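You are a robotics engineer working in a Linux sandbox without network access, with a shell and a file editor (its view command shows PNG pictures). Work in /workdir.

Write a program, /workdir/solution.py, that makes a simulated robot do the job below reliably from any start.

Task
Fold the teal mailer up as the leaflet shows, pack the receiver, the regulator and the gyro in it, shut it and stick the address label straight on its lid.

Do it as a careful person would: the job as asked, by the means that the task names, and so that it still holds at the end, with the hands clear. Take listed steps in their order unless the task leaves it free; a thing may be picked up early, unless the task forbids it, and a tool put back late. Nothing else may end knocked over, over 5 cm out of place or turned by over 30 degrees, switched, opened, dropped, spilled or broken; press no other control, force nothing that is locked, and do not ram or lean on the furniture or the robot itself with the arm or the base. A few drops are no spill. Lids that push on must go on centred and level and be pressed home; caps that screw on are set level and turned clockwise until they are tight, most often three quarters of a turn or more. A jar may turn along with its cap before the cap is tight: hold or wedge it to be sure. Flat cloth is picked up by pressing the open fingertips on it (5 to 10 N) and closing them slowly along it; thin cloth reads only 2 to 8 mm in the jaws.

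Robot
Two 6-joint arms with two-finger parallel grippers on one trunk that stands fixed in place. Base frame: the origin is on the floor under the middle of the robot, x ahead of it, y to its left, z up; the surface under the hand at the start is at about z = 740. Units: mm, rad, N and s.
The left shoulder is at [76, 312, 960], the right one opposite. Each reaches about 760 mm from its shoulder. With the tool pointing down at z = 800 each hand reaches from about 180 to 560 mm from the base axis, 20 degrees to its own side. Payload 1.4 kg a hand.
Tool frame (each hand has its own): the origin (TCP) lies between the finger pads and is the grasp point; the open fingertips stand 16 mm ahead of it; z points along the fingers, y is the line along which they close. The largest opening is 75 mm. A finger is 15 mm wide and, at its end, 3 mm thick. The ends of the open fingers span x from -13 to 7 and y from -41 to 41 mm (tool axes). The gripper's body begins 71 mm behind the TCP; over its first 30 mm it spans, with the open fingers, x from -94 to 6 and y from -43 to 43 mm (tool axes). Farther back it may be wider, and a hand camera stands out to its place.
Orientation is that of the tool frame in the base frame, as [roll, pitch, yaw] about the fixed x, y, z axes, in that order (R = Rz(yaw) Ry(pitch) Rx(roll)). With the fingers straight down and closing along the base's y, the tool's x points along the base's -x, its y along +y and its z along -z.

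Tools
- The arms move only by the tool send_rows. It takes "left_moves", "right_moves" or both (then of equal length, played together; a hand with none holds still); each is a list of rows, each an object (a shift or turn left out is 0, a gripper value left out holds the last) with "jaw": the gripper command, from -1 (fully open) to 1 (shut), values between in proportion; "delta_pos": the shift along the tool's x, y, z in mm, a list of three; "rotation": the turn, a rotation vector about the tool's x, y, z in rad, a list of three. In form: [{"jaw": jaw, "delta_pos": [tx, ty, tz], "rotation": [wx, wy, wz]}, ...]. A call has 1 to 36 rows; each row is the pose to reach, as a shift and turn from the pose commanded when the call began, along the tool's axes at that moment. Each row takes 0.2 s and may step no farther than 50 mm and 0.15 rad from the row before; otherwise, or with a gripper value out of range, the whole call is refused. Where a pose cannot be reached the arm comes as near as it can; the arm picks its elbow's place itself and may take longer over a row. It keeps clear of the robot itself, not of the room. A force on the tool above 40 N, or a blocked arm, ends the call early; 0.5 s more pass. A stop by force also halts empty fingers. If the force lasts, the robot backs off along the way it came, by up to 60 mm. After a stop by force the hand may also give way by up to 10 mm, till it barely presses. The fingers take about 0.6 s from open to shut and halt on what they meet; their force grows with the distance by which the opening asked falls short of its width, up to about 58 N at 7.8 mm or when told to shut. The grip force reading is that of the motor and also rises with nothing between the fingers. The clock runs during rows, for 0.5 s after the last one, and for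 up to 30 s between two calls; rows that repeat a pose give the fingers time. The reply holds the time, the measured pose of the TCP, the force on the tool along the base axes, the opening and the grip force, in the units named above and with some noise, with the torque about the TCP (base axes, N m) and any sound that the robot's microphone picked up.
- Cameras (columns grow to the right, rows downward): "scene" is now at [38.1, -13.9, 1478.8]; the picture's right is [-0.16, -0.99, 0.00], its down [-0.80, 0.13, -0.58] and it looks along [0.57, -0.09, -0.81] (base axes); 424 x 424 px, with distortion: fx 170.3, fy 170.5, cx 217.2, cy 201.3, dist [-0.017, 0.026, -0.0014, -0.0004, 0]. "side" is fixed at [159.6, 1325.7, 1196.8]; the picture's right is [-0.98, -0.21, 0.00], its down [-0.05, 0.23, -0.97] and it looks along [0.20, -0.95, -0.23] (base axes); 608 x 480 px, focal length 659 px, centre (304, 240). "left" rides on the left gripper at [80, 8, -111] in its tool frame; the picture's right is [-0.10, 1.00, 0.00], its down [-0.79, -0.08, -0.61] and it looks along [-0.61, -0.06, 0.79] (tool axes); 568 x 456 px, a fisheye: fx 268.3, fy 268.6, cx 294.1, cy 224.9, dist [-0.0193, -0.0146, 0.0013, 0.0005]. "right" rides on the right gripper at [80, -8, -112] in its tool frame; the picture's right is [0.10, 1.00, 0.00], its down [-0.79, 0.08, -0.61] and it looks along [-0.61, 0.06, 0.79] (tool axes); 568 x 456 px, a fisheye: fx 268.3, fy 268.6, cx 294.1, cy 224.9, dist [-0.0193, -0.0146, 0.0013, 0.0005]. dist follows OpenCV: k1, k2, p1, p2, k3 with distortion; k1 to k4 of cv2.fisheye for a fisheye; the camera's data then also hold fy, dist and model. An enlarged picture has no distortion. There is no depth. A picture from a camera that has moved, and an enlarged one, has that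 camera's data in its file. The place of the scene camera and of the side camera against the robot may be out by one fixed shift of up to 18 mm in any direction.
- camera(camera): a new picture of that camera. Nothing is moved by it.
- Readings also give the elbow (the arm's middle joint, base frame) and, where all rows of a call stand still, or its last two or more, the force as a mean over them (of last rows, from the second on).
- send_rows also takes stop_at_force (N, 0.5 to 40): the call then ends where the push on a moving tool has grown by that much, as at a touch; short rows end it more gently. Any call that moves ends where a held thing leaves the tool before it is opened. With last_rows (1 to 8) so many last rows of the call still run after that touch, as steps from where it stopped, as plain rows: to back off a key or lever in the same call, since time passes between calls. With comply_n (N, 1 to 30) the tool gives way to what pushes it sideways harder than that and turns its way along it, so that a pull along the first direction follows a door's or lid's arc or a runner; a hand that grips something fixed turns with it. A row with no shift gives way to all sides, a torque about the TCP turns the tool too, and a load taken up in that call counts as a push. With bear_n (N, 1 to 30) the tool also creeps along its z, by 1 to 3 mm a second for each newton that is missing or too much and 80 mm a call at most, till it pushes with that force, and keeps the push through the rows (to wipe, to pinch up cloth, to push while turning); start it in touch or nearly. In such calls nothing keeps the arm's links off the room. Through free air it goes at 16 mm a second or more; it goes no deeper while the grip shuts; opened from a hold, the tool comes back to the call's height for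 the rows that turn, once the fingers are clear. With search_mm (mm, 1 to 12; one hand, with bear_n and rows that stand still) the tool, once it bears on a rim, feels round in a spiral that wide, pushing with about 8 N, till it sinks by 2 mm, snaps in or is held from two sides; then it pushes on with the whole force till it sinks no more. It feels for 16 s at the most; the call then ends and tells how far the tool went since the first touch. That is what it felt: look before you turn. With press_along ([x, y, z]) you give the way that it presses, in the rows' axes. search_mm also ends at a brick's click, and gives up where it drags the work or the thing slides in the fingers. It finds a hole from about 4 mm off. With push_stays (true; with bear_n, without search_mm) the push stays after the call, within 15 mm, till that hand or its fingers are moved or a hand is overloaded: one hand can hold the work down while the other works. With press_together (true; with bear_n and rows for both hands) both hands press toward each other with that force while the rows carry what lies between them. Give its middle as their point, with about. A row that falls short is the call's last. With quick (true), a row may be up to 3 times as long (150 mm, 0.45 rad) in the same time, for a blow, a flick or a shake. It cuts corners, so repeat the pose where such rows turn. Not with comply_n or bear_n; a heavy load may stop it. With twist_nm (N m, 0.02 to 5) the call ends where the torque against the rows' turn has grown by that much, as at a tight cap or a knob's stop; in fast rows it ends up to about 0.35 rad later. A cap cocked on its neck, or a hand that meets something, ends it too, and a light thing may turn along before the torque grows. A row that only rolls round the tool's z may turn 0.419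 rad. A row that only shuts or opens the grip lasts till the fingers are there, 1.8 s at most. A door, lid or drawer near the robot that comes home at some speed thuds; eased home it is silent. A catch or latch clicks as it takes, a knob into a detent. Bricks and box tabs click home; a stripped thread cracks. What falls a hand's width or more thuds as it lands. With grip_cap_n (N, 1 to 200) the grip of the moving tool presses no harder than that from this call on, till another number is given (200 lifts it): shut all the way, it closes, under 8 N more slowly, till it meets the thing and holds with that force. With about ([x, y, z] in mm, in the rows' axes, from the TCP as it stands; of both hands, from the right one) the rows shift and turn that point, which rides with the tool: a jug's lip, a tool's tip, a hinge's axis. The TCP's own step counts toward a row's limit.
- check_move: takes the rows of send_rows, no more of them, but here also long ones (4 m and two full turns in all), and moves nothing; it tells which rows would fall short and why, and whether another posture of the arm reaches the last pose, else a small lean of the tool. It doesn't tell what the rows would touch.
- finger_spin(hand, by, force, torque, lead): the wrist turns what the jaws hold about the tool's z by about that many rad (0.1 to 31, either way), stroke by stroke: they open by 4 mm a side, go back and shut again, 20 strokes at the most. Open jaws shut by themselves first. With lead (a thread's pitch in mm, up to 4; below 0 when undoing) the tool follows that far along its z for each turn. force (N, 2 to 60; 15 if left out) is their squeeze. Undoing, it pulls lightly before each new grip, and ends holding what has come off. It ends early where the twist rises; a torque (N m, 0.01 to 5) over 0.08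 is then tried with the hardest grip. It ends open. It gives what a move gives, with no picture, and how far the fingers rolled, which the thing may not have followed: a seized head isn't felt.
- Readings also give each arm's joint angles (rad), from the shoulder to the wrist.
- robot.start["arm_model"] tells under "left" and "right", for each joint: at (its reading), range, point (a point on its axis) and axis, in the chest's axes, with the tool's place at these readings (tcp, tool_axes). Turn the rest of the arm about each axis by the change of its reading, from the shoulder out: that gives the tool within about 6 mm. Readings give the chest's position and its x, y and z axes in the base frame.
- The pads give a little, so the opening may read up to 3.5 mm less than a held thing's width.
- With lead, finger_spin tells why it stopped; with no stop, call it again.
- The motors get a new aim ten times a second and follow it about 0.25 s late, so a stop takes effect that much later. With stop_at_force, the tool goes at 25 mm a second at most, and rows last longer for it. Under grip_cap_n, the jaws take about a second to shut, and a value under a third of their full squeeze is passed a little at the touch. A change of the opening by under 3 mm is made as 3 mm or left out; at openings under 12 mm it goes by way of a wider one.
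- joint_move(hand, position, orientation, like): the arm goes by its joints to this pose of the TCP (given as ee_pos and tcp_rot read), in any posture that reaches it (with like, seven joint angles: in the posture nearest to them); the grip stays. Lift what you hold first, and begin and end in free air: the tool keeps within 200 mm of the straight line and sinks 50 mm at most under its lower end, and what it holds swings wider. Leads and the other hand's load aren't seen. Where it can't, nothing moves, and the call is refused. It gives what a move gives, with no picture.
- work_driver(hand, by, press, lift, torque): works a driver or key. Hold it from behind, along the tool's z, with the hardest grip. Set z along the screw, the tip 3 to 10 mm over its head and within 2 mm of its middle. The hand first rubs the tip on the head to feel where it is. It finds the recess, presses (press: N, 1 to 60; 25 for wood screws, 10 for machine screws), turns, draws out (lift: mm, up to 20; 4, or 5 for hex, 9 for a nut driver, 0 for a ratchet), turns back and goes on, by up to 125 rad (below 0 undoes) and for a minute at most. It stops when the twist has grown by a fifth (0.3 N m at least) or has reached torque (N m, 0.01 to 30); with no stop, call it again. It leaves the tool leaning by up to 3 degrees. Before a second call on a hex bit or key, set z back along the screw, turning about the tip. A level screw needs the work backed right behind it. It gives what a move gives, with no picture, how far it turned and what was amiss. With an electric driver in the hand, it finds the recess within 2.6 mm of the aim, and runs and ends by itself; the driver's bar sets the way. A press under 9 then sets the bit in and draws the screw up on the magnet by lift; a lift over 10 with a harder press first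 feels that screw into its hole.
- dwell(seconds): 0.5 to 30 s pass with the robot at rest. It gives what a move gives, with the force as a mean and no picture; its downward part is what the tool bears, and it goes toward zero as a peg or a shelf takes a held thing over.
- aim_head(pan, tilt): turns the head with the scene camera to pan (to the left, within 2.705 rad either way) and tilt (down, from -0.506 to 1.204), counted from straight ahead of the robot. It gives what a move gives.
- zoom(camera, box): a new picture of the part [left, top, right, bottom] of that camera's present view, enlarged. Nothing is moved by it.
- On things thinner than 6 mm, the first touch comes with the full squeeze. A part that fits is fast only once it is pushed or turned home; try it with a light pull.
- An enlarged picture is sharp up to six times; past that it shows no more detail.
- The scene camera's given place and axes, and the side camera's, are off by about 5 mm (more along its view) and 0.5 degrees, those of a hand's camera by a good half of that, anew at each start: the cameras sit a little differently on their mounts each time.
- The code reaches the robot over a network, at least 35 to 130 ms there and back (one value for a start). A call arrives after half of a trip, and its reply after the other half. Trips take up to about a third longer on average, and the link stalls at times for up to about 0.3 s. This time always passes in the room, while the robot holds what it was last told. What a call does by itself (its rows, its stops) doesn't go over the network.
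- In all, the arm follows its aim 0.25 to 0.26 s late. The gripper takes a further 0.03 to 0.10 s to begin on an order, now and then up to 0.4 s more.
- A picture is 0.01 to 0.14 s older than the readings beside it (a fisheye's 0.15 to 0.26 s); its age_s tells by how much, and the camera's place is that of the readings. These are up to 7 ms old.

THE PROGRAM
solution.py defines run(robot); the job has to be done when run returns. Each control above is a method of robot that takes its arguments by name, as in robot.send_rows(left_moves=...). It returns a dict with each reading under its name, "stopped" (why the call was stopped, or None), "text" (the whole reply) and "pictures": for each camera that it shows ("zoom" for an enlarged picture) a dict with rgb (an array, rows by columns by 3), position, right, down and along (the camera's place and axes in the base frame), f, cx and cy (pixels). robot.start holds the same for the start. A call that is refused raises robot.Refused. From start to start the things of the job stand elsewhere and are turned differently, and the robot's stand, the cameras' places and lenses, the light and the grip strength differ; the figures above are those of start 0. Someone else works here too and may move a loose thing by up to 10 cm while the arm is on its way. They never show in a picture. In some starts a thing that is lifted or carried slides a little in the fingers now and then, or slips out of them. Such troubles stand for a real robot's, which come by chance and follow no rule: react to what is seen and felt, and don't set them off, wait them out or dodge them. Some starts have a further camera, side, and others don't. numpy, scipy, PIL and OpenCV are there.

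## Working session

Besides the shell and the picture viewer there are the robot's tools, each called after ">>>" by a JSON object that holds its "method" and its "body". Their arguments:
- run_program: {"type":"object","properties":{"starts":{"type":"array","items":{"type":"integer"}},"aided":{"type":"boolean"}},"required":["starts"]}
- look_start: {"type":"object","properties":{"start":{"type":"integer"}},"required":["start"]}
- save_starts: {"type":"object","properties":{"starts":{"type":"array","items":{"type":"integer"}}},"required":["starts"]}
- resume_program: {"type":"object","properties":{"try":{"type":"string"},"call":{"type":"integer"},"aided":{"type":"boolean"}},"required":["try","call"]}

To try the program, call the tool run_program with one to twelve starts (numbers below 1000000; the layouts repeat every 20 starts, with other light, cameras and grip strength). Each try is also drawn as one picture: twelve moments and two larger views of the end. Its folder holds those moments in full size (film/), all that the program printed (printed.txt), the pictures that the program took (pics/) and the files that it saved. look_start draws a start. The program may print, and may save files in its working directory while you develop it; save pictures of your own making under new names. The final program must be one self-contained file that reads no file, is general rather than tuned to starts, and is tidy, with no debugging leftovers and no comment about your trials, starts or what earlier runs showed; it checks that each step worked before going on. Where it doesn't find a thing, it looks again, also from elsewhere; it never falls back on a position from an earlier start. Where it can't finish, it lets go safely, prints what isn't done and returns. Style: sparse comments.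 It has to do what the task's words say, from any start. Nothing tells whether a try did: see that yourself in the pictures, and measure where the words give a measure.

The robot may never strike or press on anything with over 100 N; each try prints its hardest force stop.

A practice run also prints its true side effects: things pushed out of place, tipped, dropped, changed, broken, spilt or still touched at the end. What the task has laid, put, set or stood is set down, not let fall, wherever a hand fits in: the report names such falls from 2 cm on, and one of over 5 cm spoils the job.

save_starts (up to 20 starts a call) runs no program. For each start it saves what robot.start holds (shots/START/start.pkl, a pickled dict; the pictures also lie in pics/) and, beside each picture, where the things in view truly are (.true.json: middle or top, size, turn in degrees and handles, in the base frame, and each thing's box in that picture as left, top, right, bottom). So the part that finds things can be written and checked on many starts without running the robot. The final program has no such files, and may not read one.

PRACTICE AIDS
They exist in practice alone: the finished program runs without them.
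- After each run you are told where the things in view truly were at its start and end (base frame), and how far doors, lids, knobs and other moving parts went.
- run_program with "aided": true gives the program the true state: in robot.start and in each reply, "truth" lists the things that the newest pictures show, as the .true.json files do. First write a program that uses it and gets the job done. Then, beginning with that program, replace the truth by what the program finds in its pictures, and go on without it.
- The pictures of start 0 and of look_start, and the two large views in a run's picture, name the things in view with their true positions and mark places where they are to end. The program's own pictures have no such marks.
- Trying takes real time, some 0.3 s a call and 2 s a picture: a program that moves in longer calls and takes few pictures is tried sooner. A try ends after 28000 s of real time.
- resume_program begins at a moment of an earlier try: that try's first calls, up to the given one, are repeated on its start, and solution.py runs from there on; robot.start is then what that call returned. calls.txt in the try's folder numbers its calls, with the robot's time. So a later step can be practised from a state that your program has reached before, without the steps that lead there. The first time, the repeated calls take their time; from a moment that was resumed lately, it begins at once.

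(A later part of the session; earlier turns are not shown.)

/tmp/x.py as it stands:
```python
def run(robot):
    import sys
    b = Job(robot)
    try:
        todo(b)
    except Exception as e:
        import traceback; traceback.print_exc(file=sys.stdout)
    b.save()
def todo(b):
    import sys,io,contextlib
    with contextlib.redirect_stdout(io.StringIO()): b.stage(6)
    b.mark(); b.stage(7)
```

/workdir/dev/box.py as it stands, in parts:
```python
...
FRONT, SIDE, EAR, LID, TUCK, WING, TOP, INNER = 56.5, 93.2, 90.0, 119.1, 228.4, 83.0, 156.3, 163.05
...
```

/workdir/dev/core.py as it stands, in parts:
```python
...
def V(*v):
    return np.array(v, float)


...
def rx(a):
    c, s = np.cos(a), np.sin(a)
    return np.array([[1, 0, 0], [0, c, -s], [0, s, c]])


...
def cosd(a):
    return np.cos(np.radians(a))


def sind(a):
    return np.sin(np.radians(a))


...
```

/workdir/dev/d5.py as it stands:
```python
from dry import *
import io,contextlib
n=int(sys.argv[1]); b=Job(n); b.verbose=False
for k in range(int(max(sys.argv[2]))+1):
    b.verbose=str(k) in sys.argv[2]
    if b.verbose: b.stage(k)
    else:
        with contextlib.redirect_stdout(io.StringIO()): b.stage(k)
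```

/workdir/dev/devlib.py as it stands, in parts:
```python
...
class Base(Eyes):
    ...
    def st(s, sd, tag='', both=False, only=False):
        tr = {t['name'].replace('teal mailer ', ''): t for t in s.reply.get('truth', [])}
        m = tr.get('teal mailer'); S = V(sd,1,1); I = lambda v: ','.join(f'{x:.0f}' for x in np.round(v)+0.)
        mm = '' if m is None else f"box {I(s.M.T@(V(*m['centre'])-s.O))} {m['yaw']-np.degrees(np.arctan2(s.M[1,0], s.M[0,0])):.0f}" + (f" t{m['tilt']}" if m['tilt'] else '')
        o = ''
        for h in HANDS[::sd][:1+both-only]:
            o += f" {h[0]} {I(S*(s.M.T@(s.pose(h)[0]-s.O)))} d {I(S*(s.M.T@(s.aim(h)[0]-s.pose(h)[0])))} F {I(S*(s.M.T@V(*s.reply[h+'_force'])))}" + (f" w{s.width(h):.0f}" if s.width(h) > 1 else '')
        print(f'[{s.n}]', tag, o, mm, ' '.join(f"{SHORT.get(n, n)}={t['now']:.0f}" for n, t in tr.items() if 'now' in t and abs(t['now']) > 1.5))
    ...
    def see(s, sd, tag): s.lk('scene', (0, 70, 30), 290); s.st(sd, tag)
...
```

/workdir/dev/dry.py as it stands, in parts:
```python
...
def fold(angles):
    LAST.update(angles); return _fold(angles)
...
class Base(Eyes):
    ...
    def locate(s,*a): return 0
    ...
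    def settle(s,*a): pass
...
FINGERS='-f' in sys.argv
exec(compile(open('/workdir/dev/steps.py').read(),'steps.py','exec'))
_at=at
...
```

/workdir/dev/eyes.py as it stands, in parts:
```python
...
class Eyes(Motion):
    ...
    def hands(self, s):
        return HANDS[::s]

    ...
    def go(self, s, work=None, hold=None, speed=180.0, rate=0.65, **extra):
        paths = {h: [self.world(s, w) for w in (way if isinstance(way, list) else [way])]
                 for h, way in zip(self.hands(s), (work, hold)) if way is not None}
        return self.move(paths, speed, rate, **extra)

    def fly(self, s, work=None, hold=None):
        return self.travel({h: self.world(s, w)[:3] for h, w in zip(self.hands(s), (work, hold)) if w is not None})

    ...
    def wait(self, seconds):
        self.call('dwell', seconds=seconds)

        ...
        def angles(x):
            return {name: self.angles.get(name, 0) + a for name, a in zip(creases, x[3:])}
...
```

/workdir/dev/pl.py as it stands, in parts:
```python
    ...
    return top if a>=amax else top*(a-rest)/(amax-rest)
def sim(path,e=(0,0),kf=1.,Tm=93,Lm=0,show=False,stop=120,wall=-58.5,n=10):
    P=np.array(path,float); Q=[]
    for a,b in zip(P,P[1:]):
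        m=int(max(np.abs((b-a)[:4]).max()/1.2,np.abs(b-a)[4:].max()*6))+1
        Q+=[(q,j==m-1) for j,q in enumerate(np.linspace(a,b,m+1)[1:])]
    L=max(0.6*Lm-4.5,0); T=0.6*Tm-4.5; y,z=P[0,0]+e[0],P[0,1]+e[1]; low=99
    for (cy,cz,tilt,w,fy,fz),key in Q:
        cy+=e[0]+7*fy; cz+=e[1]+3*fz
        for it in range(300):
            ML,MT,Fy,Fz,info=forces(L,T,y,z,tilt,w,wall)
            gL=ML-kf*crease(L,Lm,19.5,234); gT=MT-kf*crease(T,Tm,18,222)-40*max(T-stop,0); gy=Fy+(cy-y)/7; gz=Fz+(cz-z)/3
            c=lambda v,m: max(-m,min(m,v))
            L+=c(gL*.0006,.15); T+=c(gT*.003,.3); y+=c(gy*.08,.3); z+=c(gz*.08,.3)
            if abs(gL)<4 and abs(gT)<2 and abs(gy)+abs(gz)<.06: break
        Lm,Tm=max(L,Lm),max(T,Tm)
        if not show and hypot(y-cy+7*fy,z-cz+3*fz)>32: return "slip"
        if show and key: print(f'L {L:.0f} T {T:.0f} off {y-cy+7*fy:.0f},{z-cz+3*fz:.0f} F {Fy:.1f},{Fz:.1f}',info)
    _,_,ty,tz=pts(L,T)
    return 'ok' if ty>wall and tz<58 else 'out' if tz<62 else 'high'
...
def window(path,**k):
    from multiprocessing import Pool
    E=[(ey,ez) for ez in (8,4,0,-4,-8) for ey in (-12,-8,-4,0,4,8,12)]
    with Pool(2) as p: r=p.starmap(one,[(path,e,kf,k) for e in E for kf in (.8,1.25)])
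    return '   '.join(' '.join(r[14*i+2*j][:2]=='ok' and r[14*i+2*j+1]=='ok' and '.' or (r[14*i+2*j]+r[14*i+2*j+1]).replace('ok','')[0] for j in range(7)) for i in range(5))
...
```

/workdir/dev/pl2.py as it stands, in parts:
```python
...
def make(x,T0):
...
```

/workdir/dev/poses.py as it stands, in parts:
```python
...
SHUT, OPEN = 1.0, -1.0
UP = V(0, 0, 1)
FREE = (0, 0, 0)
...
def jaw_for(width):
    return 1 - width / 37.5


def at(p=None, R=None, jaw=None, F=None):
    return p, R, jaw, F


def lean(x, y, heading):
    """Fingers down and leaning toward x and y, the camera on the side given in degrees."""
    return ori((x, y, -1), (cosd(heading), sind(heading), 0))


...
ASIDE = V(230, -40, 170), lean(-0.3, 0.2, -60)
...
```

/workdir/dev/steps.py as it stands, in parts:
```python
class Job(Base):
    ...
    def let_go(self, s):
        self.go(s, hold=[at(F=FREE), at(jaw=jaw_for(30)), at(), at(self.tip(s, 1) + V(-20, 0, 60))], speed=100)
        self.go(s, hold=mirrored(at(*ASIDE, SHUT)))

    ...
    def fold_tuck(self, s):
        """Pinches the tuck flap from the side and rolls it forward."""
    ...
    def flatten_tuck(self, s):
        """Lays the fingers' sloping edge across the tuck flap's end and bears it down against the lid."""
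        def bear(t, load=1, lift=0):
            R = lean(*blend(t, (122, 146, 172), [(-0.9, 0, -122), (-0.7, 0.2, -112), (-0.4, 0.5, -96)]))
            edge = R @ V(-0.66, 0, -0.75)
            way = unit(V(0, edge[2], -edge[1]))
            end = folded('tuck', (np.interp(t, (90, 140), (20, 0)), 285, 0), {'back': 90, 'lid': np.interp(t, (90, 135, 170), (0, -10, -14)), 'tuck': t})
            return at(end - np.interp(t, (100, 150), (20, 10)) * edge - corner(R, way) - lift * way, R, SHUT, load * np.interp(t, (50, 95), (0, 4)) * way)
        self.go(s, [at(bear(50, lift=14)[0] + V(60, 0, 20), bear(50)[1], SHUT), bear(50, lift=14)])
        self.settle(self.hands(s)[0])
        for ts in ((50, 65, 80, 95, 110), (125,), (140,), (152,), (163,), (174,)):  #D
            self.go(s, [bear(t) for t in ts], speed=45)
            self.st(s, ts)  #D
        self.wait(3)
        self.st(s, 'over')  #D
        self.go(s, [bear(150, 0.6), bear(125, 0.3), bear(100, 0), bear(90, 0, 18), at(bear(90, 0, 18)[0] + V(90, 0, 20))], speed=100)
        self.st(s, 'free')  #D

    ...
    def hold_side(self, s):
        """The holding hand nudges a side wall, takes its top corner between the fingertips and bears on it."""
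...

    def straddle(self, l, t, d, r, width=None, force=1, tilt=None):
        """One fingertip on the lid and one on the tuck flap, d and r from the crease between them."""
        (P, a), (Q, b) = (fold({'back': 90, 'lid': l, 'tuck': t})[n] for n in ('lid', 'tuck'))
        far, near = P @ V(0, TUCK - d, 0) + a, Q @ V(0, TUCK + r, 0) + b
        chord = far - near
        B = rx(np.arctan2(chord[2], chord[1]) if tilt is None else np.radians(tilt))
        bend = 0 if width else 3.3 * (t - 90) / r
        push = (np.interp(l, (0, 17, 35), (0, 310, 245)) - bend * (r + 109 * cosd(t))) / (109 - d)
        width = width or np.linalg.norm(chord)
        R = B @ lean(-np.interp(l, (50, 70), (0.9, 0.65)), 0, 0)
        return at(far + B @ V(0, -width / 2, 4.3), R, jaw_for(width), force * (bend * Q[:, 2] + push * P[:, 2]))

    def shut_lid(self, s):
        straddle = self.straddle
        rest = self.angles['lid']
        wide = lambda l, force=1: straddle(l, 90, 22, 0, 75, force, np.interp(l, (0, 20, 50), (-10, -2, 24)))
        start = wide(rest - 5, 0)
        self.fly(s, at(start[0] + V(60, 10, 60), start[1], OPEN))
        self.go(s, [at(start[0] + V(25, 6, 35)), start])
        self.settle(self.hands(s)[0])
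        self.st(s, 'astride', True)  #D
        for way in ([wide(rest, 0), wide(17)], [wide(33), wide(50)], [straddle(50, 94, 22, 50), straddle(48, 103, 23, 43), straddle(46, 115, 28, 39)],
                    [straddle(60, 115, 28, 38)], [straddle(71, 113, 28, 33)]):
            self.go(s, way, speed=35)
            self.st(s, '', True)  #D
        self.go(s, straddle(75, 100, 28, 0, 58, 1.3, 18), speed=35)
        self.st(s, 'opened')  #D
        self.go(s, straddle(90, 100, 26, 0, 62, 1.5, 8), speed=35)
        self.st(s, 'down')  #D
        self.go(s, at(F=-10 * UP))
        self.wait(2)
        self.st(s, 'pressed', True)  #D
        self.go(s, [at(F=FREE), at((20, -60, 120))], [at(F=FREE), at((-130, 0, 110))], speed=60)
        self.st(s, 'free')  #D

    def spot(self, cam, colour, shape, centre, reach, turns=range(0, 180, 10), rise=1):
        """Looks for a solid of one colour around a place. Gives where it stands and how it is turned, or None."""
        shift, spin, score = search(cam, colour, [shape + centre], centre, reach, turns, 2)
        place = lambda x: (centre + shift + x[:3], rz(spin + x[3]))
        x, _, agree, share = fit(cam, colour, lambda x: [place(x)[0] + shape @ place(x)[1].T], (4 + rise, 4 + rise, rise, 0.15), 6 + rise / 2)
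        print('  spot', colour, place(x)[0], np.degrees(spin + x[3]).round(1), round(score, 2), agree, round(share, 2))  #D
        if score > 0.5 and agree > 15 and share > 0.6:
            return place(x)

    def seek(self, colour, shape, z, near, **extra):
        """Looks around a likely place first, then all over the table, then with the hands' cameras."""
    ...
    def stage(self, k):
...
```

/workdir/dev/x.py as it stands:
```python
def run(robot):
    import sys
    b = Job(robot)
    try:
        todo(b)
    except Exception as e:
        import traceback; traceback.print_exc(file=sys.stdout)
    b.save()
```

```bash
cd /workdir; cp dev/steps.py dev/steps_090.py; python3 - <<'E'
import re
s=open('dev/steps.py').read()
s=s.replace("""        for ts in ((50, 65, 80, 95, 110), (125,), (140,), (152,), (163,), (174,)):  #D
            self.go(s, [bear(t) for t in ts], speed=45)
            self.st(s, ts)  #D
        self.wait(3)
        self.st(s, 'over')  #D
        self.go(s, [bear(150, 0.6), bear(125, 0.3), bear(100, 0), bear(90, 0, 18), at(bear(90, 0, 18)[0] + V(90, 0, 20))], speed=100)
""","""        self.go(s, [bear(t) for t in (50, 65, 80, 95, 110, 128)], speed=45)
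        self.wait(2)
        self.st(s, 'over')  #D
        self.go(s, [bear(100, 0.5), bear(75, 0), bear(60, 0, 18), at(bear(60, 0, 18)[0] + V(90, 0, 20))], speed=100)
""")
open('dev/steps.py','w').write(s)
E
cat > dev/x1.py <<'E'
def todo(b):
    import sys
    sys.stdout=open('out.txt','w',buffering=1)
    b.st(-1,'start',True)
    b.fold_tuck(-1); b.flatten_tuck(-1)
    b.go(-1, at(*ASIDE)); b.let_go(-1)
    b.angles.update({'wing-': 98, 'wing+':98, 'tuck': 66, 'lid':0})
    b.locate('lid'); b.see(1,'ready')
E
./mk "dev/x.py dev/x1.py" 85 261 4; (cd dev; nohup python3 pl2.py 68 420 > pl68.txt 2>&1 &) ; ./o 85 | tail -8
```

```text
cat: '/workdir/runs/085_start*/out.txt': No such file or directory
```

>>> {"method": "resume_program", "body": {"try": "085_start4", "call": 261, "aided": true}}

```text
start 4: the program ran to its end; ended at 626 s after 14 calls; force stops 0; side effects: none; picture: runs/091_start4/film.png
truly, at the start (base frame, mm): teal mailer middle [258.0, -112.0, 741.0], turned -104.0 degrees; receiver middle [343.0, 270.0, 752.0], turned -10.0 degrees; teal mailer inside top [262.0, -113.0, 743.0], turned -104.0 degrees; regulator middle [335.0, 195.0, 753.0], turned -3.0 degrees; gyro middle [351.0, 345.0, 752.0], turned -1.0 degrees; address label middle [328.0, -466.0, 815.0], turned -94.0 degrees; teal mailer back wall middle [343.0, -134.0, 741.0], turned to -0.0 degrees (shut 90.0, open 0.0); teal mailer left inner wall middle [306.0, 76.0, 741.0], turned to 0.0 degrees (shut 90.0, open 0.0); teal mailer left wall top middle [297.0, 43.0, 741.0], turned to 0.0 degrees (shut 90.0, open 0.0); teal mailer left back ear middle [370.0, -22.0, 741.0], turned to 0.0 degrees (shut 90.0, open 0.0); teal mailer left outer wall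 middle [289.0, 9.0, 741.0], turned to -0.0 degrees (shut 90.0, open 0.0); teal mailer lid middle [427.0, -155.0, 741.0], turned to -0.0 degrees (shut 90.0, open 0.0); teal mailer right back ear middle [314.0, -245.0, 741.0], turned to 0.0 degrees (shut 90.0, open 0.0); spares tray middle [343.0, 270.0, 746.0], turned -7.0 degrees; teal mailer front wall middle [173.0, -91.0, 741.0], turned to 0.0 degrees (shut 90.0, open 0.0); teal mailer right outer wall middle [227.0, -234.0, 741.0], turned to -0.0 degrees (shut 90.0, open 0.0)
truly, at the end (base frame, mm): teal mailer middle [382.0, -1.0, 741.0], turned -91.0 degrees; receiver middle [378.0, -1.0, 751.0], turned 0.0 degrees; teal mailer inside top [386.0, -1.0, 743.0], turned -91.0 degrees; regulator middle [375.0, 49.0, 752.0], turned 0.0 degrees; gyro middle [370.0, -49.0, 751.0], turned -2.0 degrees; address label middle [328.0, -466.0, 815.0], turned -94.0 degrees; teal mailer right lid wing middle [416.0, -80.0, 860.0], turned to 98.1 degrees (shut 90.0, open 0.0); teal mailer left lid wing middle [418.0, 78.0, 860.0], turned to 97.7 degrees (shut 90.0, open 0.0); teal mailer right wall top middle [381.0, -91.0, 804.0], turned to 92.0 degrees (shut 90.0, open 0.0); spares tray middle [346.0, 267.0, 746.0], turned -7.0 degrees; teal mailer left wall top middle [383.0, 90.0, 804.0], turned to 92.0 degrees (shut 90.0, open 0.0); teal mailer right front ear middle [349.0, -90.0, 772.0], turned to 89.5 degrees (shut 90.0, open 0.0); teal mailer right outer wall middle [381.0, -94.0, 773.0], turned to 89.6 degrees (shut 90.0, open 0.0); teal mailer right inner wall middle [381.0, -87.0, 773.0], turned to 87.3 degrees (shut 90.0, open 0.0); teal mailer left outer wall middle [383.0, 93.0, 773.0], turned to 89.6 degrees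 (shut 90.0, open 0.0); teal mailer left inner wall middle [383.0, 86.0, 773.0], turned to 87.3 degrees (shut 90.0, open 0.0)
truly, parts that move: teal mailer back wall turns from 90 (shut) to 0 (open) degrees: -0 at the start, -0 to 89.7 on the way, 89.2 at the end; teal mailer left inner wall turns from 90 (shut) to 0 (open) degrees: 0 at the start, 0 to 87.3 on the way, 87.3 at the end; teal mailer left wall top turns from 90 (shut) to 0 (open) degrees: 0 at the start, 0 to 92.1 on the way, 92 at the end; teal mailer left back ear turns from 90 (shut) to 0 (open) degrees: 0 at the start, 0 to 0 on the way, 0 at the end; teal mailer left outer wall turns from 90 (shut) to 0 (open) degrees: -0 at the start, -0 to 89.6 on the way, 89.6 at the end; teal mailer lid turns from 90 (shut) to 0 (open) degrees: -0 at the start, -11 to -0 on the way, -0.3 at the end; teal mailer right back ear turns from 90 (shut) to 0 (open) degrees: 0 at the start, 0 to 0 on the way, 0 at the end; teal mailer front wall turns from 90 (shut) to 0 (open) degrees: 0 at the start, 0 to 89 on the way, 89 at the end
```

```bash
cd /workdir; ./o 91; cat dev/pl68.txt
```

```text
[261] start  l 160,29,151 d 0,1,-1 F 0,0,-1 w60 r -58,-61,34 d 2,3,4 F 0,-1,15 w2 box 2,2,2 -0 t1
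[263] pinch  l 59,70,204 d -1,1,2 F 1,1,-1 w3 box 2,2,2 -0 t1 L=-5
[265] over  l 59,61,173 d -1,2,0 F 2,-1,3 w2 box 2,2,1 -0 T=93 L=-11
[266] free  l 112,24,217 d 0,-1,-6 F -1,1,0 w24 box 2,2,2 -0 t1 T=51
[269] over  l -2,12,147 d -8,-3,-5 F 3,-5,6 box 3,4,1 -1 T=116 L=-6
[270] free  l 92,-16,235 d 0,-2,0 F 0,0,0 box 3,4,2 -1 t1 T=65
  locate False [ 2.4 -1.6] -0.8 {'lid': 1} 238 0.94
[275] ready  r 229,-41,168 d 0,2,2 F -1,-1,-1 box 1,1,1 -1
MARK 275
[0.45 0.72] [45.4, 22.8, 52.7, -2.1, 46.5, 27.8, 44.7, -0.4, 49.1, 30.0, 39.1, -1.2, 115.6, 1.1, 0.1]
[0.56 0.78] [47.4, 22.3, 52.5, -2.6, 46.6, 27.4, 45.1, 0.1, 48.3, 29.6, 38.7, 0.3, 115.9, 1.1, 0.0]
```

```bash
cd /workdir/dev; cat pl68.txt; pkill -f pl2.py; sed -i 's/stop=120/stop=116/' pl.py; cat > pl3.py <<'E'
from pl2 import *
x=np.array([47.4, 22.3, 52.5, -2.6, 46.6, 27.4, 45.1, 0.1, 48.3, 29.6, 38.7, 0.3, 115, 1.1, 0.0])
p=make(x,65); np.set_printoptions(precision=1,suppress=True); print(np.array(p))
sim(p,show=True,Tm=116); print(window(p,Tm=116))
E
time python3 pl3.py
```

```text
[0.45 0.72] [45.4, 22.8, 52.7, -2.1, 46.5, 27.8, 44.7, -0.4, 49.1, 30.0, 39.1, -1.2, 115.6, 1.1, 0.1]
[0.56 0.78] [47.4, 22.3, 52.5, -2.6, 46.6, 27.4, 45.1, 0.1, 48.3, 29.6, 38.7, 0.3, 115.9, 1.1, 0.0]
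[[ 47.9 210.9 -20.   75.    0.    0. ]
 [ 30.8 163.9 -20.   75.    0.    0. ]
 [ 22.8 163.9 -20.   75.    0.    0. ]
 [ -4.2 155.7 -12.2  75.   -3.4  -1. ]
 [-25.7 142.2  -5.3  75.   -2.5  -1.6]
 [-44.  123.    1.7  75.   -1.9  -2.1]
 [-36.8 118.5   6.7  64.3  -1.2  -2.4]
 [-32.8 116.   11.4  60.1  -0.3  -2.7]
 [-28.8 114.1  15.4  55.7   0.6  -3.1]
 [-25.9 111.8  20.   50.8   1.6  -3.6]
 [-22.8 110.   24.3  45.6   2.5  -4.1]
 [-19.9 108.9  27.9  40.5   3.2  -4.7]
 [-27.4  92.4  36.   40.5   4.1  -3.9]
 [-32.4  76.8  36.   38.    5.4  -3.3]]
L -0 T 65 off -0,0 F -0.0,0.0 [(-1, 'P', 22, 0.0)]
L 0 T 65 off 1,0 F 0.1,0.0 [(1, 'l', 21, 0.1)]
L 16 T 65 off 1,-0 F 3.5,1.0 [(1, 'l', 22, 3.6)]
L 31 T 65 off 2,0 F 2.7,1.6 [(1, 'l', 23, 3.1)]
L 47 T 65 off 1,0 F 1.9,2.1 [(1, 'l', 23, 2.8)]
L 48 T 72 off -1,-1 F 1.2,2.2 [(-1, 't', 51, 0.6), (1, 'l', 25, 2.2)]
L 48 T 81 off -1,-1 F 0.3,2.4 [(-1, 't', 49, 1.4), (1, 'l', 26, 1.7)]
L 47 T 89 off -1,-1 F -0.7,2.7 [(-1, 't', 46, 2.3), (1, 'l', 27, 1.5)]
L 48 T 98 off 0,-1 F -1.5,3.1 [(-1, 't', 44, 3.3), (1, 'l', 28, 1.8)]
L 48 T 107 off 1,-1 F -2.3,3.6 [(-1, 't', 43, 4.4), (1, 'l', 30, 2.4)]
L 48 T 116 off 2,-1 F -3.0,4.2 [(-1, 't', 41, 5.6), (1, 'l', 31, 3.5)]
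L 59 T 116 off 3,-1 F -3.7,3.7 [(-1, 't', 40, 5.7), (1, 'l', 33, 3.7)]
L 72 T 112 off 3,0 F -5.1,3.3 [(-1, 't', 32, 6.4), (1, 'l', 34, 4.0)]
. . . . o o s   o . . . . . s   o . . . . . s   o . . . . s s   o . . . s s s
real	0m13.516s
user	0m25.322s
sys	0m0.056s
```

```bash
cd /workdir; python3 - <<'E'
s=open('dev/steps.py').read()
a=s.index("    def straddle(self"); b=s.index("    def spot(self")
s=s[:a]+'''    def shut_lid(self, s):
        """Fingers astride the lid's end, one bends the tuck flap in while the other bears the lid down."""
        def fork(y, z, tilt, width, *force):
            B = rx(np.radians(tilt))
            return at(V(0, y - 2, z) + 4 * B[:, 2], B @ lean(-np.interp(tilt, (28, 36), (0.9, 0.65)), 0, 0), jaw_for(width), V(0, *force))

        def on_lid(angle, tilt, width, force, clear=0):
            Q, t = fold({'back': 90, 'lid': angle})['lid']
            _, y, z = Q @ V(0, TUCK - 22, -clear) + t - width / 2 * V(0, cosd(tilt), sind(tilt))
            return fork(y, z, tilt, width, *force * Q[1:, 2])
        rest = self.angles['lid']
        wide = lambda angle, *more: on_lid(angle, np.interp(angle, (0, 47), (-20, 2)), 75, *more)
        start = wide(rest, 0, 9)
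        self.fly(s, at(start[0] + V(60, 15, 60), start[1], OPEN))
        self.go(s, [at(start[0] + V(25, 12, 35)), start])
        self.settle(self.hands(s)[0])
        self.st(s, 'astride', True)  #D
        self.go(s, [wide(rest, 0)] + [wide(*w) for w in ((17, 3.6), (32, 3), (47, 2.8)) if w[0] > rest + 8], speed=35)
        self.st(s, 'leaning', True)  #D
        squeeze = [fork(*w) for w in ((-37, 118.5, 7, 64, -1.2, -2.4), (-33, 116, 11, 60, -0.3, -2.7), (-29, 114, 15, 56, 0.6, -3.1),
                                      (-26, 112, 20, 51, 1.6, -3.6), (-23, 110, 24, 46, 2.5, -4.1), (-20, 109, 28, 40, 3.2, -4.7))]
        self.go(s, [step for p, R, jaw, F in squeeze for step in (at(p, R, F=F), at(jaw=jaw))], speed=25)
        self.st(s, 'squeezed', True)  #D
        self.go(s, [fork(-27, 92, 36, 40, 4.1, -3.9), fork(-31, 81, 36, 40, 4.8, -3.6)], speed=30)
        self.st(s, 'entered', True)  #D
        self.go(s, on_lid(75, 18, 62, 4), at(F=(2, 0, -20)), speed=35)
        self.st(s, 'opened', True)  #D
        self.go(s, [on_lid(90, 8, 66, 4), at(F=-10 * UP), at(), at()], speed=35)
        self.st(s, 'pressed', True)  #D
        self.go(s, [at(F=FREE), at((20, -60, 120))], [at(F=FREE), at((-130, 0, 110))], speed=60)
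        self.st(s, 'free')  #D

'''+s[b:]
open('dev/steps.py','w').write(s)
E
cat > dev/x1.py <<'E'
def todo(b):
    import sys
    sys.stdout=open('out.txt','w',buffering=1)
    b.stage(7); b.wait(20); b.see(1,'later')
E
./mk "dev/x.py dev/x1.py" 91 275 4; python3 dev/d5.py 4 7 | tail -20
```

```text
  shut_lid:369 r m=0j4 r elbow=35
  shut_lid:370 r m=10j4 r elbow=40
```

>>> {"method": "resume_program", "body": {"try": "091_start4", "call": 275, "aided": true}}

```text
start 4: the program ran to its end; ended at 680 s after 18 calls; force stops 0; side effects: ml box lid is still touched; ml box flap is still touched; picture: runs/092_start4/film.png
truly, at the start (base frame, mm): teal mailer middle [258.0, -112.0, 741.0], turned -104.0 degrees; receiver middle [343.0, 270.0, 752.0], turned -10.0 degrees; teal mailer inside top [262.0, -113.0, 743.0], turned -104.0 degrees; regulator middle [335.0, 195.0, 753.0], turned -3.0 degrees; gyro middle [351.0, 345.0, 752.0], turned -1.0 degrees; address label middle [328.0, -466.0, 815.0], turned -94.0 degrees; teal mailer back wall middle [343.0, -134.0, 741.0], turned to -0.0 degrees (shut 90.0, open 0.0); teal mailer left inner wall middle [306.0, 76.0, 741.0], turned to 0.0 degrees (shut 90.0, open 0.0); teal mailer left wall top middle [297.0, 43.0, 741.0], turned to 0.0 degrees (shut 90.0, open 0.0); teal mailer left back ear middle [370.0, -22.0, 741.0], turned to 0.0 degrees (shut 90.0, open 0.0); teal mailer left outer wall middle [289.0, 9.0, 741.0], turned to -0.0 degrees (shut 90.0, open 0.0); teal mailer lid middle [427.0, -155.0, 741.0], turned to -0.0 degrees (shut 90.0, open 0.0); teal mailer right back ear middle [314.0, -245.0, 741.0], turned to 0.0 degrees (shut 90.0, open 0.0); spares tray middle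 [343.0, 270.0, 746.0], turned -7.0 degrees; teal mailer front wall middle [173.0, -91.0, 741.0], turned to 0.0 degrees (shut 90.0, open 0.0); teal mailer right outer wall middle [227.0, -234.0, 741.0], turned to -0.0 degrees (shut 90.0, open 0.0)
truly, at the end (base frame, mm): teal mailer middle [268.0, -207.0, 816.0], turned -148.0 degrees; receiver middle [309.0, -214.0, 799.0], turned -68.0 degrees; regulator middle [334.0, -197.0, 786.0], turned -68.0 degrees; gyro middle [287.0, -236.0, 811.0], turned -68.0 degrees; address label middle [328.0, -466.0, 815.0], turned -94.0 degrees; teal mailer lid middle [348.0, -260.0, 897.0], turned to 9.8 degrees (shut 90.0, open 0.0); teal mailer tuck flap middle [365.0, -233.0, 954.0], turned to 81.2 degrees (shut 90.0, open 0.0); teal mailer right lid wing middle [279.0, -277.0, 937.0], turned to 97.9 degrees (shut 90.0, open 0.0); teal mailer left lid wing middle [399.0, -202.0, 867.0], turned to 97.4 degrees (shut 90.0, open 0.0); teal mailer right wall top middle [234.0, -256.0, 909.0], turned to 91.3 degrees (shut 90.0, open 0.0); teal mailer back wall middle [305.0, -259.0, 823.0], turned to 89.9 degrees (shut 90.0, open 0.0); teal mailer left wall top middle [371.0, -170.0, 828.0], turned to 92.6 degrees (shut 90.0, open 0.0); teal mailer right inner wall middle [219.0, -251.0, 881.0], turned to 88.1 degrees (shut 90.0, open 0.0); teal mailer front wall middle [265.0, -160.0, 861.0], turned to 89.5 degrees (shut 90.0, open 0.0); teal mailer right back ear middle [227.0, -280.0, 871.0], turned to 89.5 degrees (shut 90.0, open 0.0); teal mailer right outer wall middle [214.0, -254.0, 884.0], turned to 89.6 degrees (shut 90.0, open 0.0)
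truly, parts that move: teal mailer back wall turns from 90 (shut) to 0 (open) degrees: -0 at the start, -0 to 91.2 on the way, 89.9 at the end; teal mailer left inner wall turns from 90 (shut) to 0 (open) degrees: 0 at the start, 0 to 87.4 on the way, 86.4 at the end; teal mailer left wall top turns from 90 (shut) to 0 (open) degrees: 0 at the start, 0 to 94 on the way, 92.6 at the end; teal mailer left back ear turns from 90 (shut) to 0 (open) degrees: 0 at the start, 0 to 90.4 on the way, 89.5 at the end; teal mailer left outer wall turns from 90 (shut) to 0 (open) degrees: -0 at the start, -0 to 90.4 on the way, 89.6 at the end; teal mailer lid turns from 90 (shut) to 0 (open) degrees: -0 at the start, -11 to 42.5 on the way, 9.8 at the end; teal mailer right back ear turns from 90 (shut) to 0 (open) degrees: 0 at the start, 0 to 89.5 on the way, 89.5 at the end; teal mailer front wall turns from 90 (shut) to 0 (open) degrees: 0 at the start, 0 to 89.5 on the way, 89.5 at the end
```

```bash
cd /workdir; ./o 92
```

```text
[278] beside  r 229,-41,168 d 0,2,2 F 0,-1,0 l -86,6,64 d 1,-1,0 F 0,0,0 w10 box 5,1,1 0 T=65
[279] holds  r 229,-41,168 d 0,1,2 F 0,-1,-1 l -86,4,55 d 1,1,4 F -2,2,20 w11 box 6,1,1 0 T=65
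[281] astride  r 1,30,166 d -1,0,2 F -1,3,-1 w75 l -91,4,55 d 1,1,4 F -2,1,19 w11 box 1,1,1 0 T=65
[282] leaning  r 0,-44,129 d 0,-1,-2 F -1,3,2 w75 l -91,4,54 d 1,1,5 F -2,2,20 w11 box 1,1,1 0 T=65 L=42
[283]  ! stopped in row 6 (right hand): the held thing left the tool; the commanded pose is now the measured one
[283] squeezed  r 2,-12,134 d 0,0,0 F 0,0,0 w61 l -89,6,61 d 0,0,0 F 0,0,0 w10 box 4,0,1 -2 T=75 L=24
[284] entered  r -9,-6,129 d 9,-30,-45 F 7,-6,13 w53 l -95,9,59 d 6,-3,2 F -6,0,4 w10 box -6,-12,3 -10 t1 T=91 L=28 B=87
[285] opened  r -4,-31,105 d 4,-29,-22 F 2,2,6 w64 l -94,6,54 d 5,0,7 F -5,0,22 w11 box -4,-9,1 -7 T=61 L=37
[286] pressed  r -7,-23,96 d 7,-43,-31 F 6,-3,20 w67 l -94,6,54 d 5,0,7 F -5,0,21 w11 box -4,-9,1 -7 L=31 T=75
[287]  ! stopped in row 17 (right hand): the held thing left the tool; the commanded pose is now the measured one
[287] free  r 10,-58,117 d 0,0,0 F -2,1,-1 w66 box 9,-62,1 -2 L=18 T=73
  locate False [0. 0.] 0.0 {'lid': 91} 0 0.0
  locate True [ 8.2 19.6] -0.8 {'lid': 89} 34 0.14
[291] located  r 234,-40,167 d -3,2,3 F 0,1,-3 w54 box 202,-114,75 -58 t34 L=10 T=81
[293] later  r 235,-39,168 d -4,1,2 F 0,1,-2 w53 box 203,-112,76 -58 t34 L=10 T=81
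MARK 293
```

View /workdir/runs/092_start4/film.png

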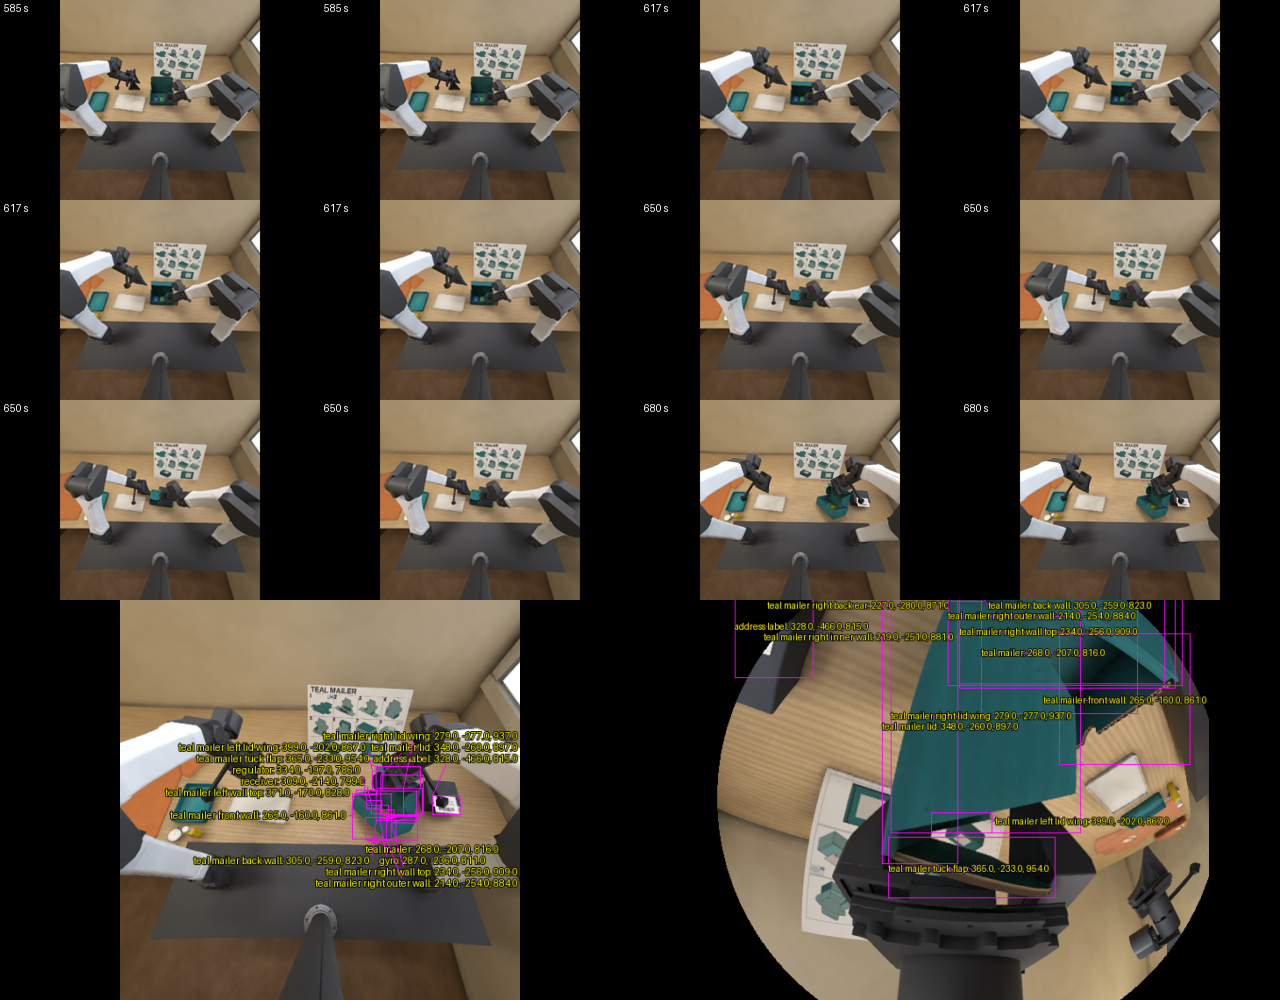

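```bash
cd /workdir; grep -l "held thing left" runs/*/out.txt runs/*/printed.txt 2>/dev/null | sort -u | while read f; do grep -H -B1 -A1 "held thing left" $f | sed 's/the commanded pose is now the measured one//; s/runs\///; s/\/\(out\|printed\).txt//' | cut -c1-190; echo; done | tail -120
```

```text
032_start18-[54] 172  r 18,-103,50 d 43,-21,-18 F -5,1,4 w3 box -14,13,2 -19 Rw=30 T=-100 Lw=-14 F=24 L=39
032_start18:[56]  ! stopped in row 19 (right hand): the held thing left the tool; 
032_start18-[56] free  r 129,100,164 d 0,0,0 F 0,0,1 box -11,-4,2 -26 Rw=30 T=-46 L=12 F=25

033_start18-[46] 75  r 60,134,173 d 1,-17,-8 F 3,3,1 w2 box -3,-11,14 -3 t6 Rw=29 Lo=4 T=-53 Lfe=2 L=8
033_start18:[47]  ! stopped in row 2 (right hand): the held thing left the tool; 
033_start18-[47] 100  r 54,86,160 d 0,0,0 F 1,0,0 box -2,-11,2 -3 Rw=29 L=10 T=-22 B=33

052_start18-[84]   box 1,1,1 0 Lfe=90 Li=133 Lo=90 Lt=25 Lbe=90 F=87 B=84
052_start18:[85]  ! stopped in row 2 (left hand): the held thing left the tool; 
052_start18-[85] 180  l 90,-9,24 d 0,0,0 F 0,0,1 w13 box -1,2,2 0 Lfe=90 Li=122 Lo=90 Lt=52 Lbe=90 F=86 B=84

063_start18-[169] swept  r 52,51,127 d 4,-5,-7 F 2,1,1 w33 l -10,-30,6 d 139,-82,97 F -1,0,3 w33 box -15,12,2 3 t1 F=90 Rw=2 Rt=81 L=4 Lfe=90 Li=87 Rbe=90 Ri=98 Lo=90 Ro=90
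063_start18:[170]  ! stopped in row 4 (left hand): the held thing left the tool; 
063_start18-[171] over  r 50,56,128 d 0,0,0 F 0,1,1 w23 l -8,-29,8 d 0,0,0 F 0,-1,1 w22 box -18,17,6 7 t5 F=90 Rw=3 Rt=81 L=4 Lfe=90 Rbe=90 Ri=98 Li=87 Ro=90 Lo=90

067_start18-[181] pinch  l 57,62,199 d 1,2,1 F -1,1,0 w2 box -2,0,22 0 t12 Ri=98 Rt=82 Ro=90 F=89 Rbe=90 L=-4 Rw=99 Lt=92
067_start18:[182]  ! stopped in row 11 (left hand): the held thing left the tool; 
067_start18-[183] over  l 59,46,181 d 0,0,0 F 1,1,0 box -2,0,22 -1 t12 Ri=98 Rt=82 Ro=90 F=89 Lt=92 Rbe=90 Rw=99

090_start4-[294]   r 2,-36,89 d -2,5,8 F 0,0,2 w38 l -91,3,54 d 1,2,5 F -2,1,20 w11 box 1,-1,1 -1 Lt=94 T=115 Lw=98 Lo=90 Li=86 L=63 F=89 Rw=97 Rt=92 Ri=88
090_start4:[295]  ! stopped in row 3 (right hand): the held thing left the tool; 
090_start4-[295]   r 2,-37,80 d 0,0,0 F 0,-1,2 w36 l -88,6,62 d 0,0,0 F 0,0,0 w10 box 5,1,1 -3 Lt=93 T=116 Lw=98 Lo=90 Li=87 L=71 F=89 Rw=97 Rt=92 Ri=88

092_start4-[282] leaning  r 0,-44,129 d 0,-1,-2 F -1,3,2 w75 l -91,4,54 d 1,1,5 F -2,2,20 w11 box 1,1,1 0 T=65 Lt=94 Lw=98 Lo=90 Li=86 Lbe=90 L=42 Rw=98 F=89 Rt=92
092_start4:[283]  ! stopped in row 6 (right hand): the held thing left the tool; 
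092_start4-[283] squeezed  r 2,-12,134 d 0,0,0 F 0,0,0 w61 l -89,6,61 d 0,0,0 F 0,0,0 w10 box 4,0,1 -2 Lt=93 T=75 Lw=98 Lo=90 Li=87 Lbe=90 L=24 Rw=98 Rt=92 F=89
--
092_start4-[286] pressed  r -7,-23,96 d 7,-43,-31 F 6,-3,20 w67 l -94,6,54 d 5,0,7 F -5,0,21 w11 box -4,-9,1 -7 Lt=94 Lw=98 L=31 Lo=90 T=75 Li=86 Lbe=90 Rw=98 Rt=92 F=90
092_start4:[287]  ! stopped in row 17 (right hand): the held thing left the tool; 
092_start4-[287] free  r 10,-58,117 d 0,0,0 F -2,1,-1 w66 box 9,-62,1 -2 L=18 T=73 Rw=98 Lw=98 Lt=93 Lbe=90 Rt=92 Lo=90 B=91 Li=86
```

```bash
cd /workdir; grep -l "astride" runs/*/out.txt runs/*/printed.txt 2>/dev/null; cat > dev/lg.py <<'E'
import pickle,sys,glob,numpy as np
np.set_printoptions(precision=1,suppress=True)
run,a,b=sys.argv[1],int(sys.argv[2]),int(sys.argv[3])
L=pickle.load(open(glob.glob(f'runs/{run}_start*/log.pkl')[0],'rb'))
for i,(name,k,r) in list(enumerate(L))[a:b]:
    if name!='send_rows': print(i,name); continue
    h='right'
    rows=k.get(h+'_moves',[])
    T={t['name'].replace('teal mailer ',''):round(t['now']) for t in r.get('truth',[]) if 'now' in t}
    print(i,len(rows),[('-' if 'jaw' not in x else round((1-x['jaw'])*37.5)) for x in rows],{a:b for a,b in k.items() if 'moves' not in a},'w',r[h+'_gripper_width'],'gf',r[h+'_grip_force'],'t',r['clock'],'L',T.get('lid'),'T',T.get('tuck flap'),(r['stopped'] or '')[:30])
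E
python3 dev/lg.py 092 5 12; python3 dev/lg.py 090 62 72; ./p 73 | grep -A14 astride | cut -c1-150
```

```text
runs/090_start4/out.txt
runs/092_start4/out.txt
runs/087_start4/printed.txt
runs/088_start4/printed.txt
5 4 ['-', '-', 75, 75] {} w 75.1 gf 0.0 t 638.7 L 0 T 65 
6 14 [75, 75, 75, 75, 75, 75, 75, 75, 75, 75, 75, 75, 75, 75] {} w 75.1 gf 0.2 t 642.1 L 42 T 65 
7 13 ['-', '-', 64, '-', 60, '-', 56, '-', 51, '-', 46, '-', 40] {} w 61.0 gf 0.5 t 644.9 L 24 T 75 stopped in row 6 (right hand):
8 10 [40, 40, 40, 40, 40, 40, 40, 40, 40, 40] {} w 52.9 gf 54.6 t 647.4 L 28 T 91 
9 11 [62, 62, 62, 62, 62, 62, 62, 62, 62, 62, 62] {} w 63.6 gf 8.3 t 650.2 L 37 T 61 
10 8 [66, 66, 66, '-', '-', '-', '-', '-'] {} w 67.0 gf 8.8 t 652.4 L 31 T 75 
11 17 ['-', '-', '-', '-', '-', '-', '-', '-', '-', '-', '-', '-', '-', '-', '-', '-', '-'] {} w 65.5 gf 0.9 t 656.1 L 18 T 73 stopped in row 17 (right hand)
62 4 ['-', '-', 75, 75] {} w 75.1 gf 0.1 t 660.2 L -1 T 97 
63 6 [75, 75, 75, 75, 75, 75] {} w 75.1 gf 0.1 t 662.0 L 15 T 97 
64 10 [75, 75, 75, 75, 75, 75, 75, 75, 75, 75] {} w 75.1 gf 0.0 t 664.6 L 45 T 97 
65 6 [55, 55, 46, 46, 40, 40] {} w 39.2 gf 0.7 t 666.4 L 51 T 112 
66 4 [39, 39, 39, 39] {} w 38.5 gf 0.8 t 668.3 L 63 T 115 
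67 3 [36, 36, 36] {} w 35.5 gf 0.4 t 669.8 L 71 T 116 stopped in row 3 (right hand):
68 5 [58, 58, 58, 58, 58] {} w 57.7 gf 0.7 t 671.4 L 78 T 99 
69 3 [62, 62, 62] {} w 62.2 gf 0.9 t 672.6 L 91 T 96 
70 3 ['-', '-', '-'] {} w 61.8 gf 0.1 t 673.7 L 92 T 96 
71 dwell
```

```bash
cd /workdir; for r in 87 88; do ./p $r 60| grep -A9 astride | cut -c1-170; done; ls runs | tail -30 | tr '\n' ' '; ./p 73 40 | cut -c1-170 | tail -16
```

```text
[277] astride  l 10,55,145 d -10,-4,15 F 0,-3,0 w62 box 3,4,1 -2 L=-20 F=88 T=22
[278] closed  l 10,43,145 d -10,-6,16 F 0,2,-1 w37 box 3,4,1 -2 L=-15 F=88 T=27
[280] alone  l 10,43,145 d -10,-5,16 F 0,1,0 w37 box 7,8,9 -1 t8 L=-9 T=38 B=88 F=89
[283] backed  l 10,43,145 d -10,-5,16 F 0,1,1 w37 r -21,67,46 d 1,-2,3 F 0,3,0 box -20,9,8 -18 t7 B=88 L=-10 T=40
[284] (14, 114)  l 8,10,144 d -8,8,12 F -2,3,0 w33 r -22,60,46 d 2,5,3 F -1,-1,0 box -21,8,1 -18 B=89 T=43 L=-7
[285] (26, 114)  l 6,0,140 d -6,1,5 F -1,1,0 w33 r -22,59,47 d 2,5,2 F 0,1,0 box -21,8,1 -18 B=89 L=-7 T=44 F=89
[286] (38, 114)  l 4,-12,130 d -4,-2,1 F 0,1,0 w33 r -21,55,47 d 1,10,2 F 0,-1,-1 box -22,4,1 -19 B=89 L=-7 T=44 F=89
[287] (50, 114)  l 2,-19,119 d -2,-5,-4 F -1,1,-1 w33 r -19,50,48 d -1,14,1 F -1,1,1 box -23,1,1 -21 B=89 L=-7 T=44 F=89
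[288] (62, 114)  l -1,-26,100 d 1,-6,-3 F 0,0,1 w33 r -19,43,45 d -1,21,4 F -1,0,0 box -25,-5,1 -22 B=90 L=-7 F=89 T=44
[289] (72, 112)  l -1,-29,88 d 1,-6,-8 F 0,0,1 w33 r -19,40,44 d -1,24,5 F 1,2,1 box -26,-7,2 -23 B=90 L=-6 F=89 T=44
[288] astride  r -3,45,179 d 3,-17,-18 F 2,2,6 w75 l -125,-30,3 d 33,34,60 F 0,0,3 w8 box -9,-2,2 3 t1 T=80 L=-15 F=89 B=90
[289] (17, 90)  r 5,-34,139 d -5,30,17 F 0,2,1 w75 l -125,-30,3 d 33,34,60 F 1,1,4 w8 box -6,-54,1 -1 T=80 L=-4 B=91
[290] (46, 90)  r 5,-52,110 d -5,11,7 F 1,0,6 w75 l -125,-30,3 d 33,34,60 F 0,0,4 w8 box -7,-68,1 -4 L=7 T=98 B=91
[291] (48, 114)  r 3,-21,111 d -3,-1,1 F 2,-2,11 w54 l -125,-30,3 d 33,34,60 F 0,0,3 w8 box -7,-68,2 -1 L=4 T=116 B=90
[292] (60, 114)  r -5,-23,108 d 5,-7,-12 F 2,-2,10 w54 l -125,-30,3 d 33,34,60 F 0,1,4 w8 box -17,-61,1 -3 L=14 T=116 B=91
[293] (70, 112)  r -12,-25,107 d 12,-10,-24 F 6,-3,11 w54 l -125,-30,3 d 33,34,60 F 0,0,4 w8 box -26,-58,2 -7 L=17 T=116 B=91
[294] opened  r -7,-40,98 d 7,-10,-16 F 2,-4,13 w58 box -24,-51,2 -2 L=19 T=92 B=91
[295] down  r -9,-21,93 d 9,-37,-27 F 3,0,13 w63 box -24,-46,23 -2 t23 L=41 T=92 F=90
[297] pressed  r -8,-18,87 d 8,-40,-21 F 1,1,16 w62 l -125,-30,3 d 33,34,60 F 0,0,5 w8 box -22,-47,27 -0 t27 L=51 T=88 F=90
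[298] free  r 25,-68,108 d -5,8,12 F -1,2,-3 w62 box 11,-88,4 2 t3 L=15 T=86 B=89 F=90
079_start14 079_start4 079_start9 080_start1 081_start1 082_start0 082_start1 082_start12 082_start14 082_start16 082_start4 082_start7 082_start9 083_start0 083_start12 083_start14 083_start15 083_start17 083_start4 083_start7 083_start9 084_start7 085_start4 086_start4 087_start4 088_start4 089_start4 090_start4 091_start4 092_start4 [192] ((7, 108, 3), array([ 0. ,  1.6, -3.4]))  r -7,30,161 d -3,0,3 F 0,-1,4 w38 l -29,62,49 d -1,3,0 F -1,-1,0 box 0,-1,1 1 T=110 B=91 L=4 F=89
[193] ((50, 108), array([ 0. ,  1.4, -3.8]))  r -7,-32,113 d -3,5,3 F 0,-2,2 w32 l -28,62,50 d -2,3,-1 F -1,0,-1 box 1,-1,1 1 T=102 B=91 L=54 F=89
[194] ((62, 108), array([ 0. ,  2.2, -3.4]))  r -10,-34,102 d 0,-1,-5 F 2,-4,8 w33 l -28,63,49 d -2,1,0 F 0,3,-1 box -2,1,1 1 T=104 B=91 L=59 F=91
[195] ((72, 107), array([ 0. ,  2.7, -3. ]))  r -9,-37,76 d -1,0,5 F 0,-2,4 w36 l -28,62,50 d -2,2,-1 F 0,2,0 box -4,2,1 5 T=103 B=91 L=76 F=90
MARK 195
[196] rolled  r -7,-54,78 d -3,5,10 F 0,0,1 w36 box -2,-7,2 3 T=100 B=91 L=78 F=90 Rt=82
[197] opened  r -6,-60,73 d -4,3,10 F 1,-1,2 w50 box 0,-9,1 3 T=96 B=91 F=90 L=83 Rt=82
[198] down  r -7,-63,61 d -3,-2,6 F 0,1,8 w60 box 0,-8,1 3 F=89 T=88 B=91 L=92
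[199] 8  r -6,-64,60 d -4,-1,7 F 1,0,10 w60 box 0,-8,1 3 F=89 T=88 B=91 L=92
[200] 12  r -5,-65,58 d -5,-1,8 F 1,-1,13 w60 box 0,-8,1 3 F=89 T=88 B=91 L=92
[202] free  r -3,-58,128 d 3,-2,2 F 1,-2,-1 w60 box -1,-8,1 3 L=92 F=89 T=88 Rt=82
[204] look  r 200,-36,159 d 0,-4,1 F 0,0,-1 w60 box -1,-8,1 3 B=91 Rt=82 L=92
MARK 204
[206] look  r 199,-35,160 d 1,-5,0 F 0,0,1 w60 box -1,-8,1 3 B=91 Rt=82 L=92
MARK 206
MARK 206
```

```bash
cd /workdir; cat > dev/x1.py <<'E'
def fork(y, z, tilt, width, *force):
    B = rx(np.radians(tilt))
    return at(V(0, y - 2, z) + 2 * B[:, 2], B @ lean(-np.interp(tilt, (28, 36), (0.9, 0.65)), 0, 0), jaw_for(width), V(0, *force))
def on_lid(angle, tilt, width, force, clear=0):
    Q, t = fold({'back': 90, 'lid': angle})['lid']
    _, y, z = Q @ V(0, TUCK - 22, -clear) + t - width / 2 * V(0, cosd(tilt), sind(tilt))
    return fork(y, z, tilt, width, *force * Q[1:, 2])
wide = lambda angle, *more: on_lid(angle, np.interp(angle, (0, 47), (-20, 2)), 75, *more)
SQ=((-44,123,2,75,-1.9,-2.1),(-37, 118.5, 7, 64, -1.2, -2.4), (-33, 116, 11, 60, -0.3, -2.7), (-29, 114, 15, 56, 0.6, -3.1),(-26, 112, 20, 51, 1.6, -3.6), (-23, 110, 24, 46, 2.5, -4.1), (-20, 109, 28, 40, 3.2, -4.7))
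def todo(self):
    import sys
    sys.stdout=open('out.txt','w',buffering=1)
    s=1; self.hold_side(1); rest=0
    sq=[fork(*w) for w in SQ]
    for v in 'CBAD':
        print('variant',v)
        start = wide(rest, 0, 11)
        if rest==0: self.fly(s, at(start[0] + V(60, 15, 60), start[1], OPEN))
        self.go(s, [at(start[0] + V(25, 12, 35)), start])
        self.settle(self.hands(s)[0])
        self.go(s, [wide(rest, 0)] + [wide(*w) for w in ((17, 3.6), (32, 3), (47, 2.8)) if w[0] > rest + 8], at(F=(2,0,-20)), speed=35)
        self.st(s, 'leaning')
        ok=True
        if v=='A':
            ok=self.go(s, sq[2::2], speed=35); self.st(s,'A')
        if v=='B':
            for p,R,jaw,F in sq[1:]:
                ok=self.go(s,[at(p,R,F=F),at(jaw=jaw)],speed=50); self.st(s,'B')
                if not ok: break
        if v=='C':
            for p,R,jaw,F in sq[1:]:
                ok=self.go(s,at(p,R,F=F),speed=25); self.st(s,'Cm')
                if not ok: break
                ok=self.go(s,at(jaw=jaw)); self.st(s,'Cj')
                if not ok: break
        if v=='D':
            self.go(s,at(jaw=jaw_for(70)))
            ok=self.go(s,[at(jaw=OPEN)]+[step for p, R, jaw, F in sq[1:] for step in (at(p, R, F=F), at(jaw=jaw))], speed=25); self.st(s,'D')
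        rest=24
        if ok:
            self.go(s,[sq[4],sq[2],sq[0]],speed=50)
        else:
            self.go(s,[at(jaw=OPEN),at(),at()])
        self.go(s,[wide(rest,0),wide(rest,0,11)],speed=60); self.st(s,'back')
E
./mk "dev/x.py dev/x1.py" 91 275 4
```

```text
(no output)
```

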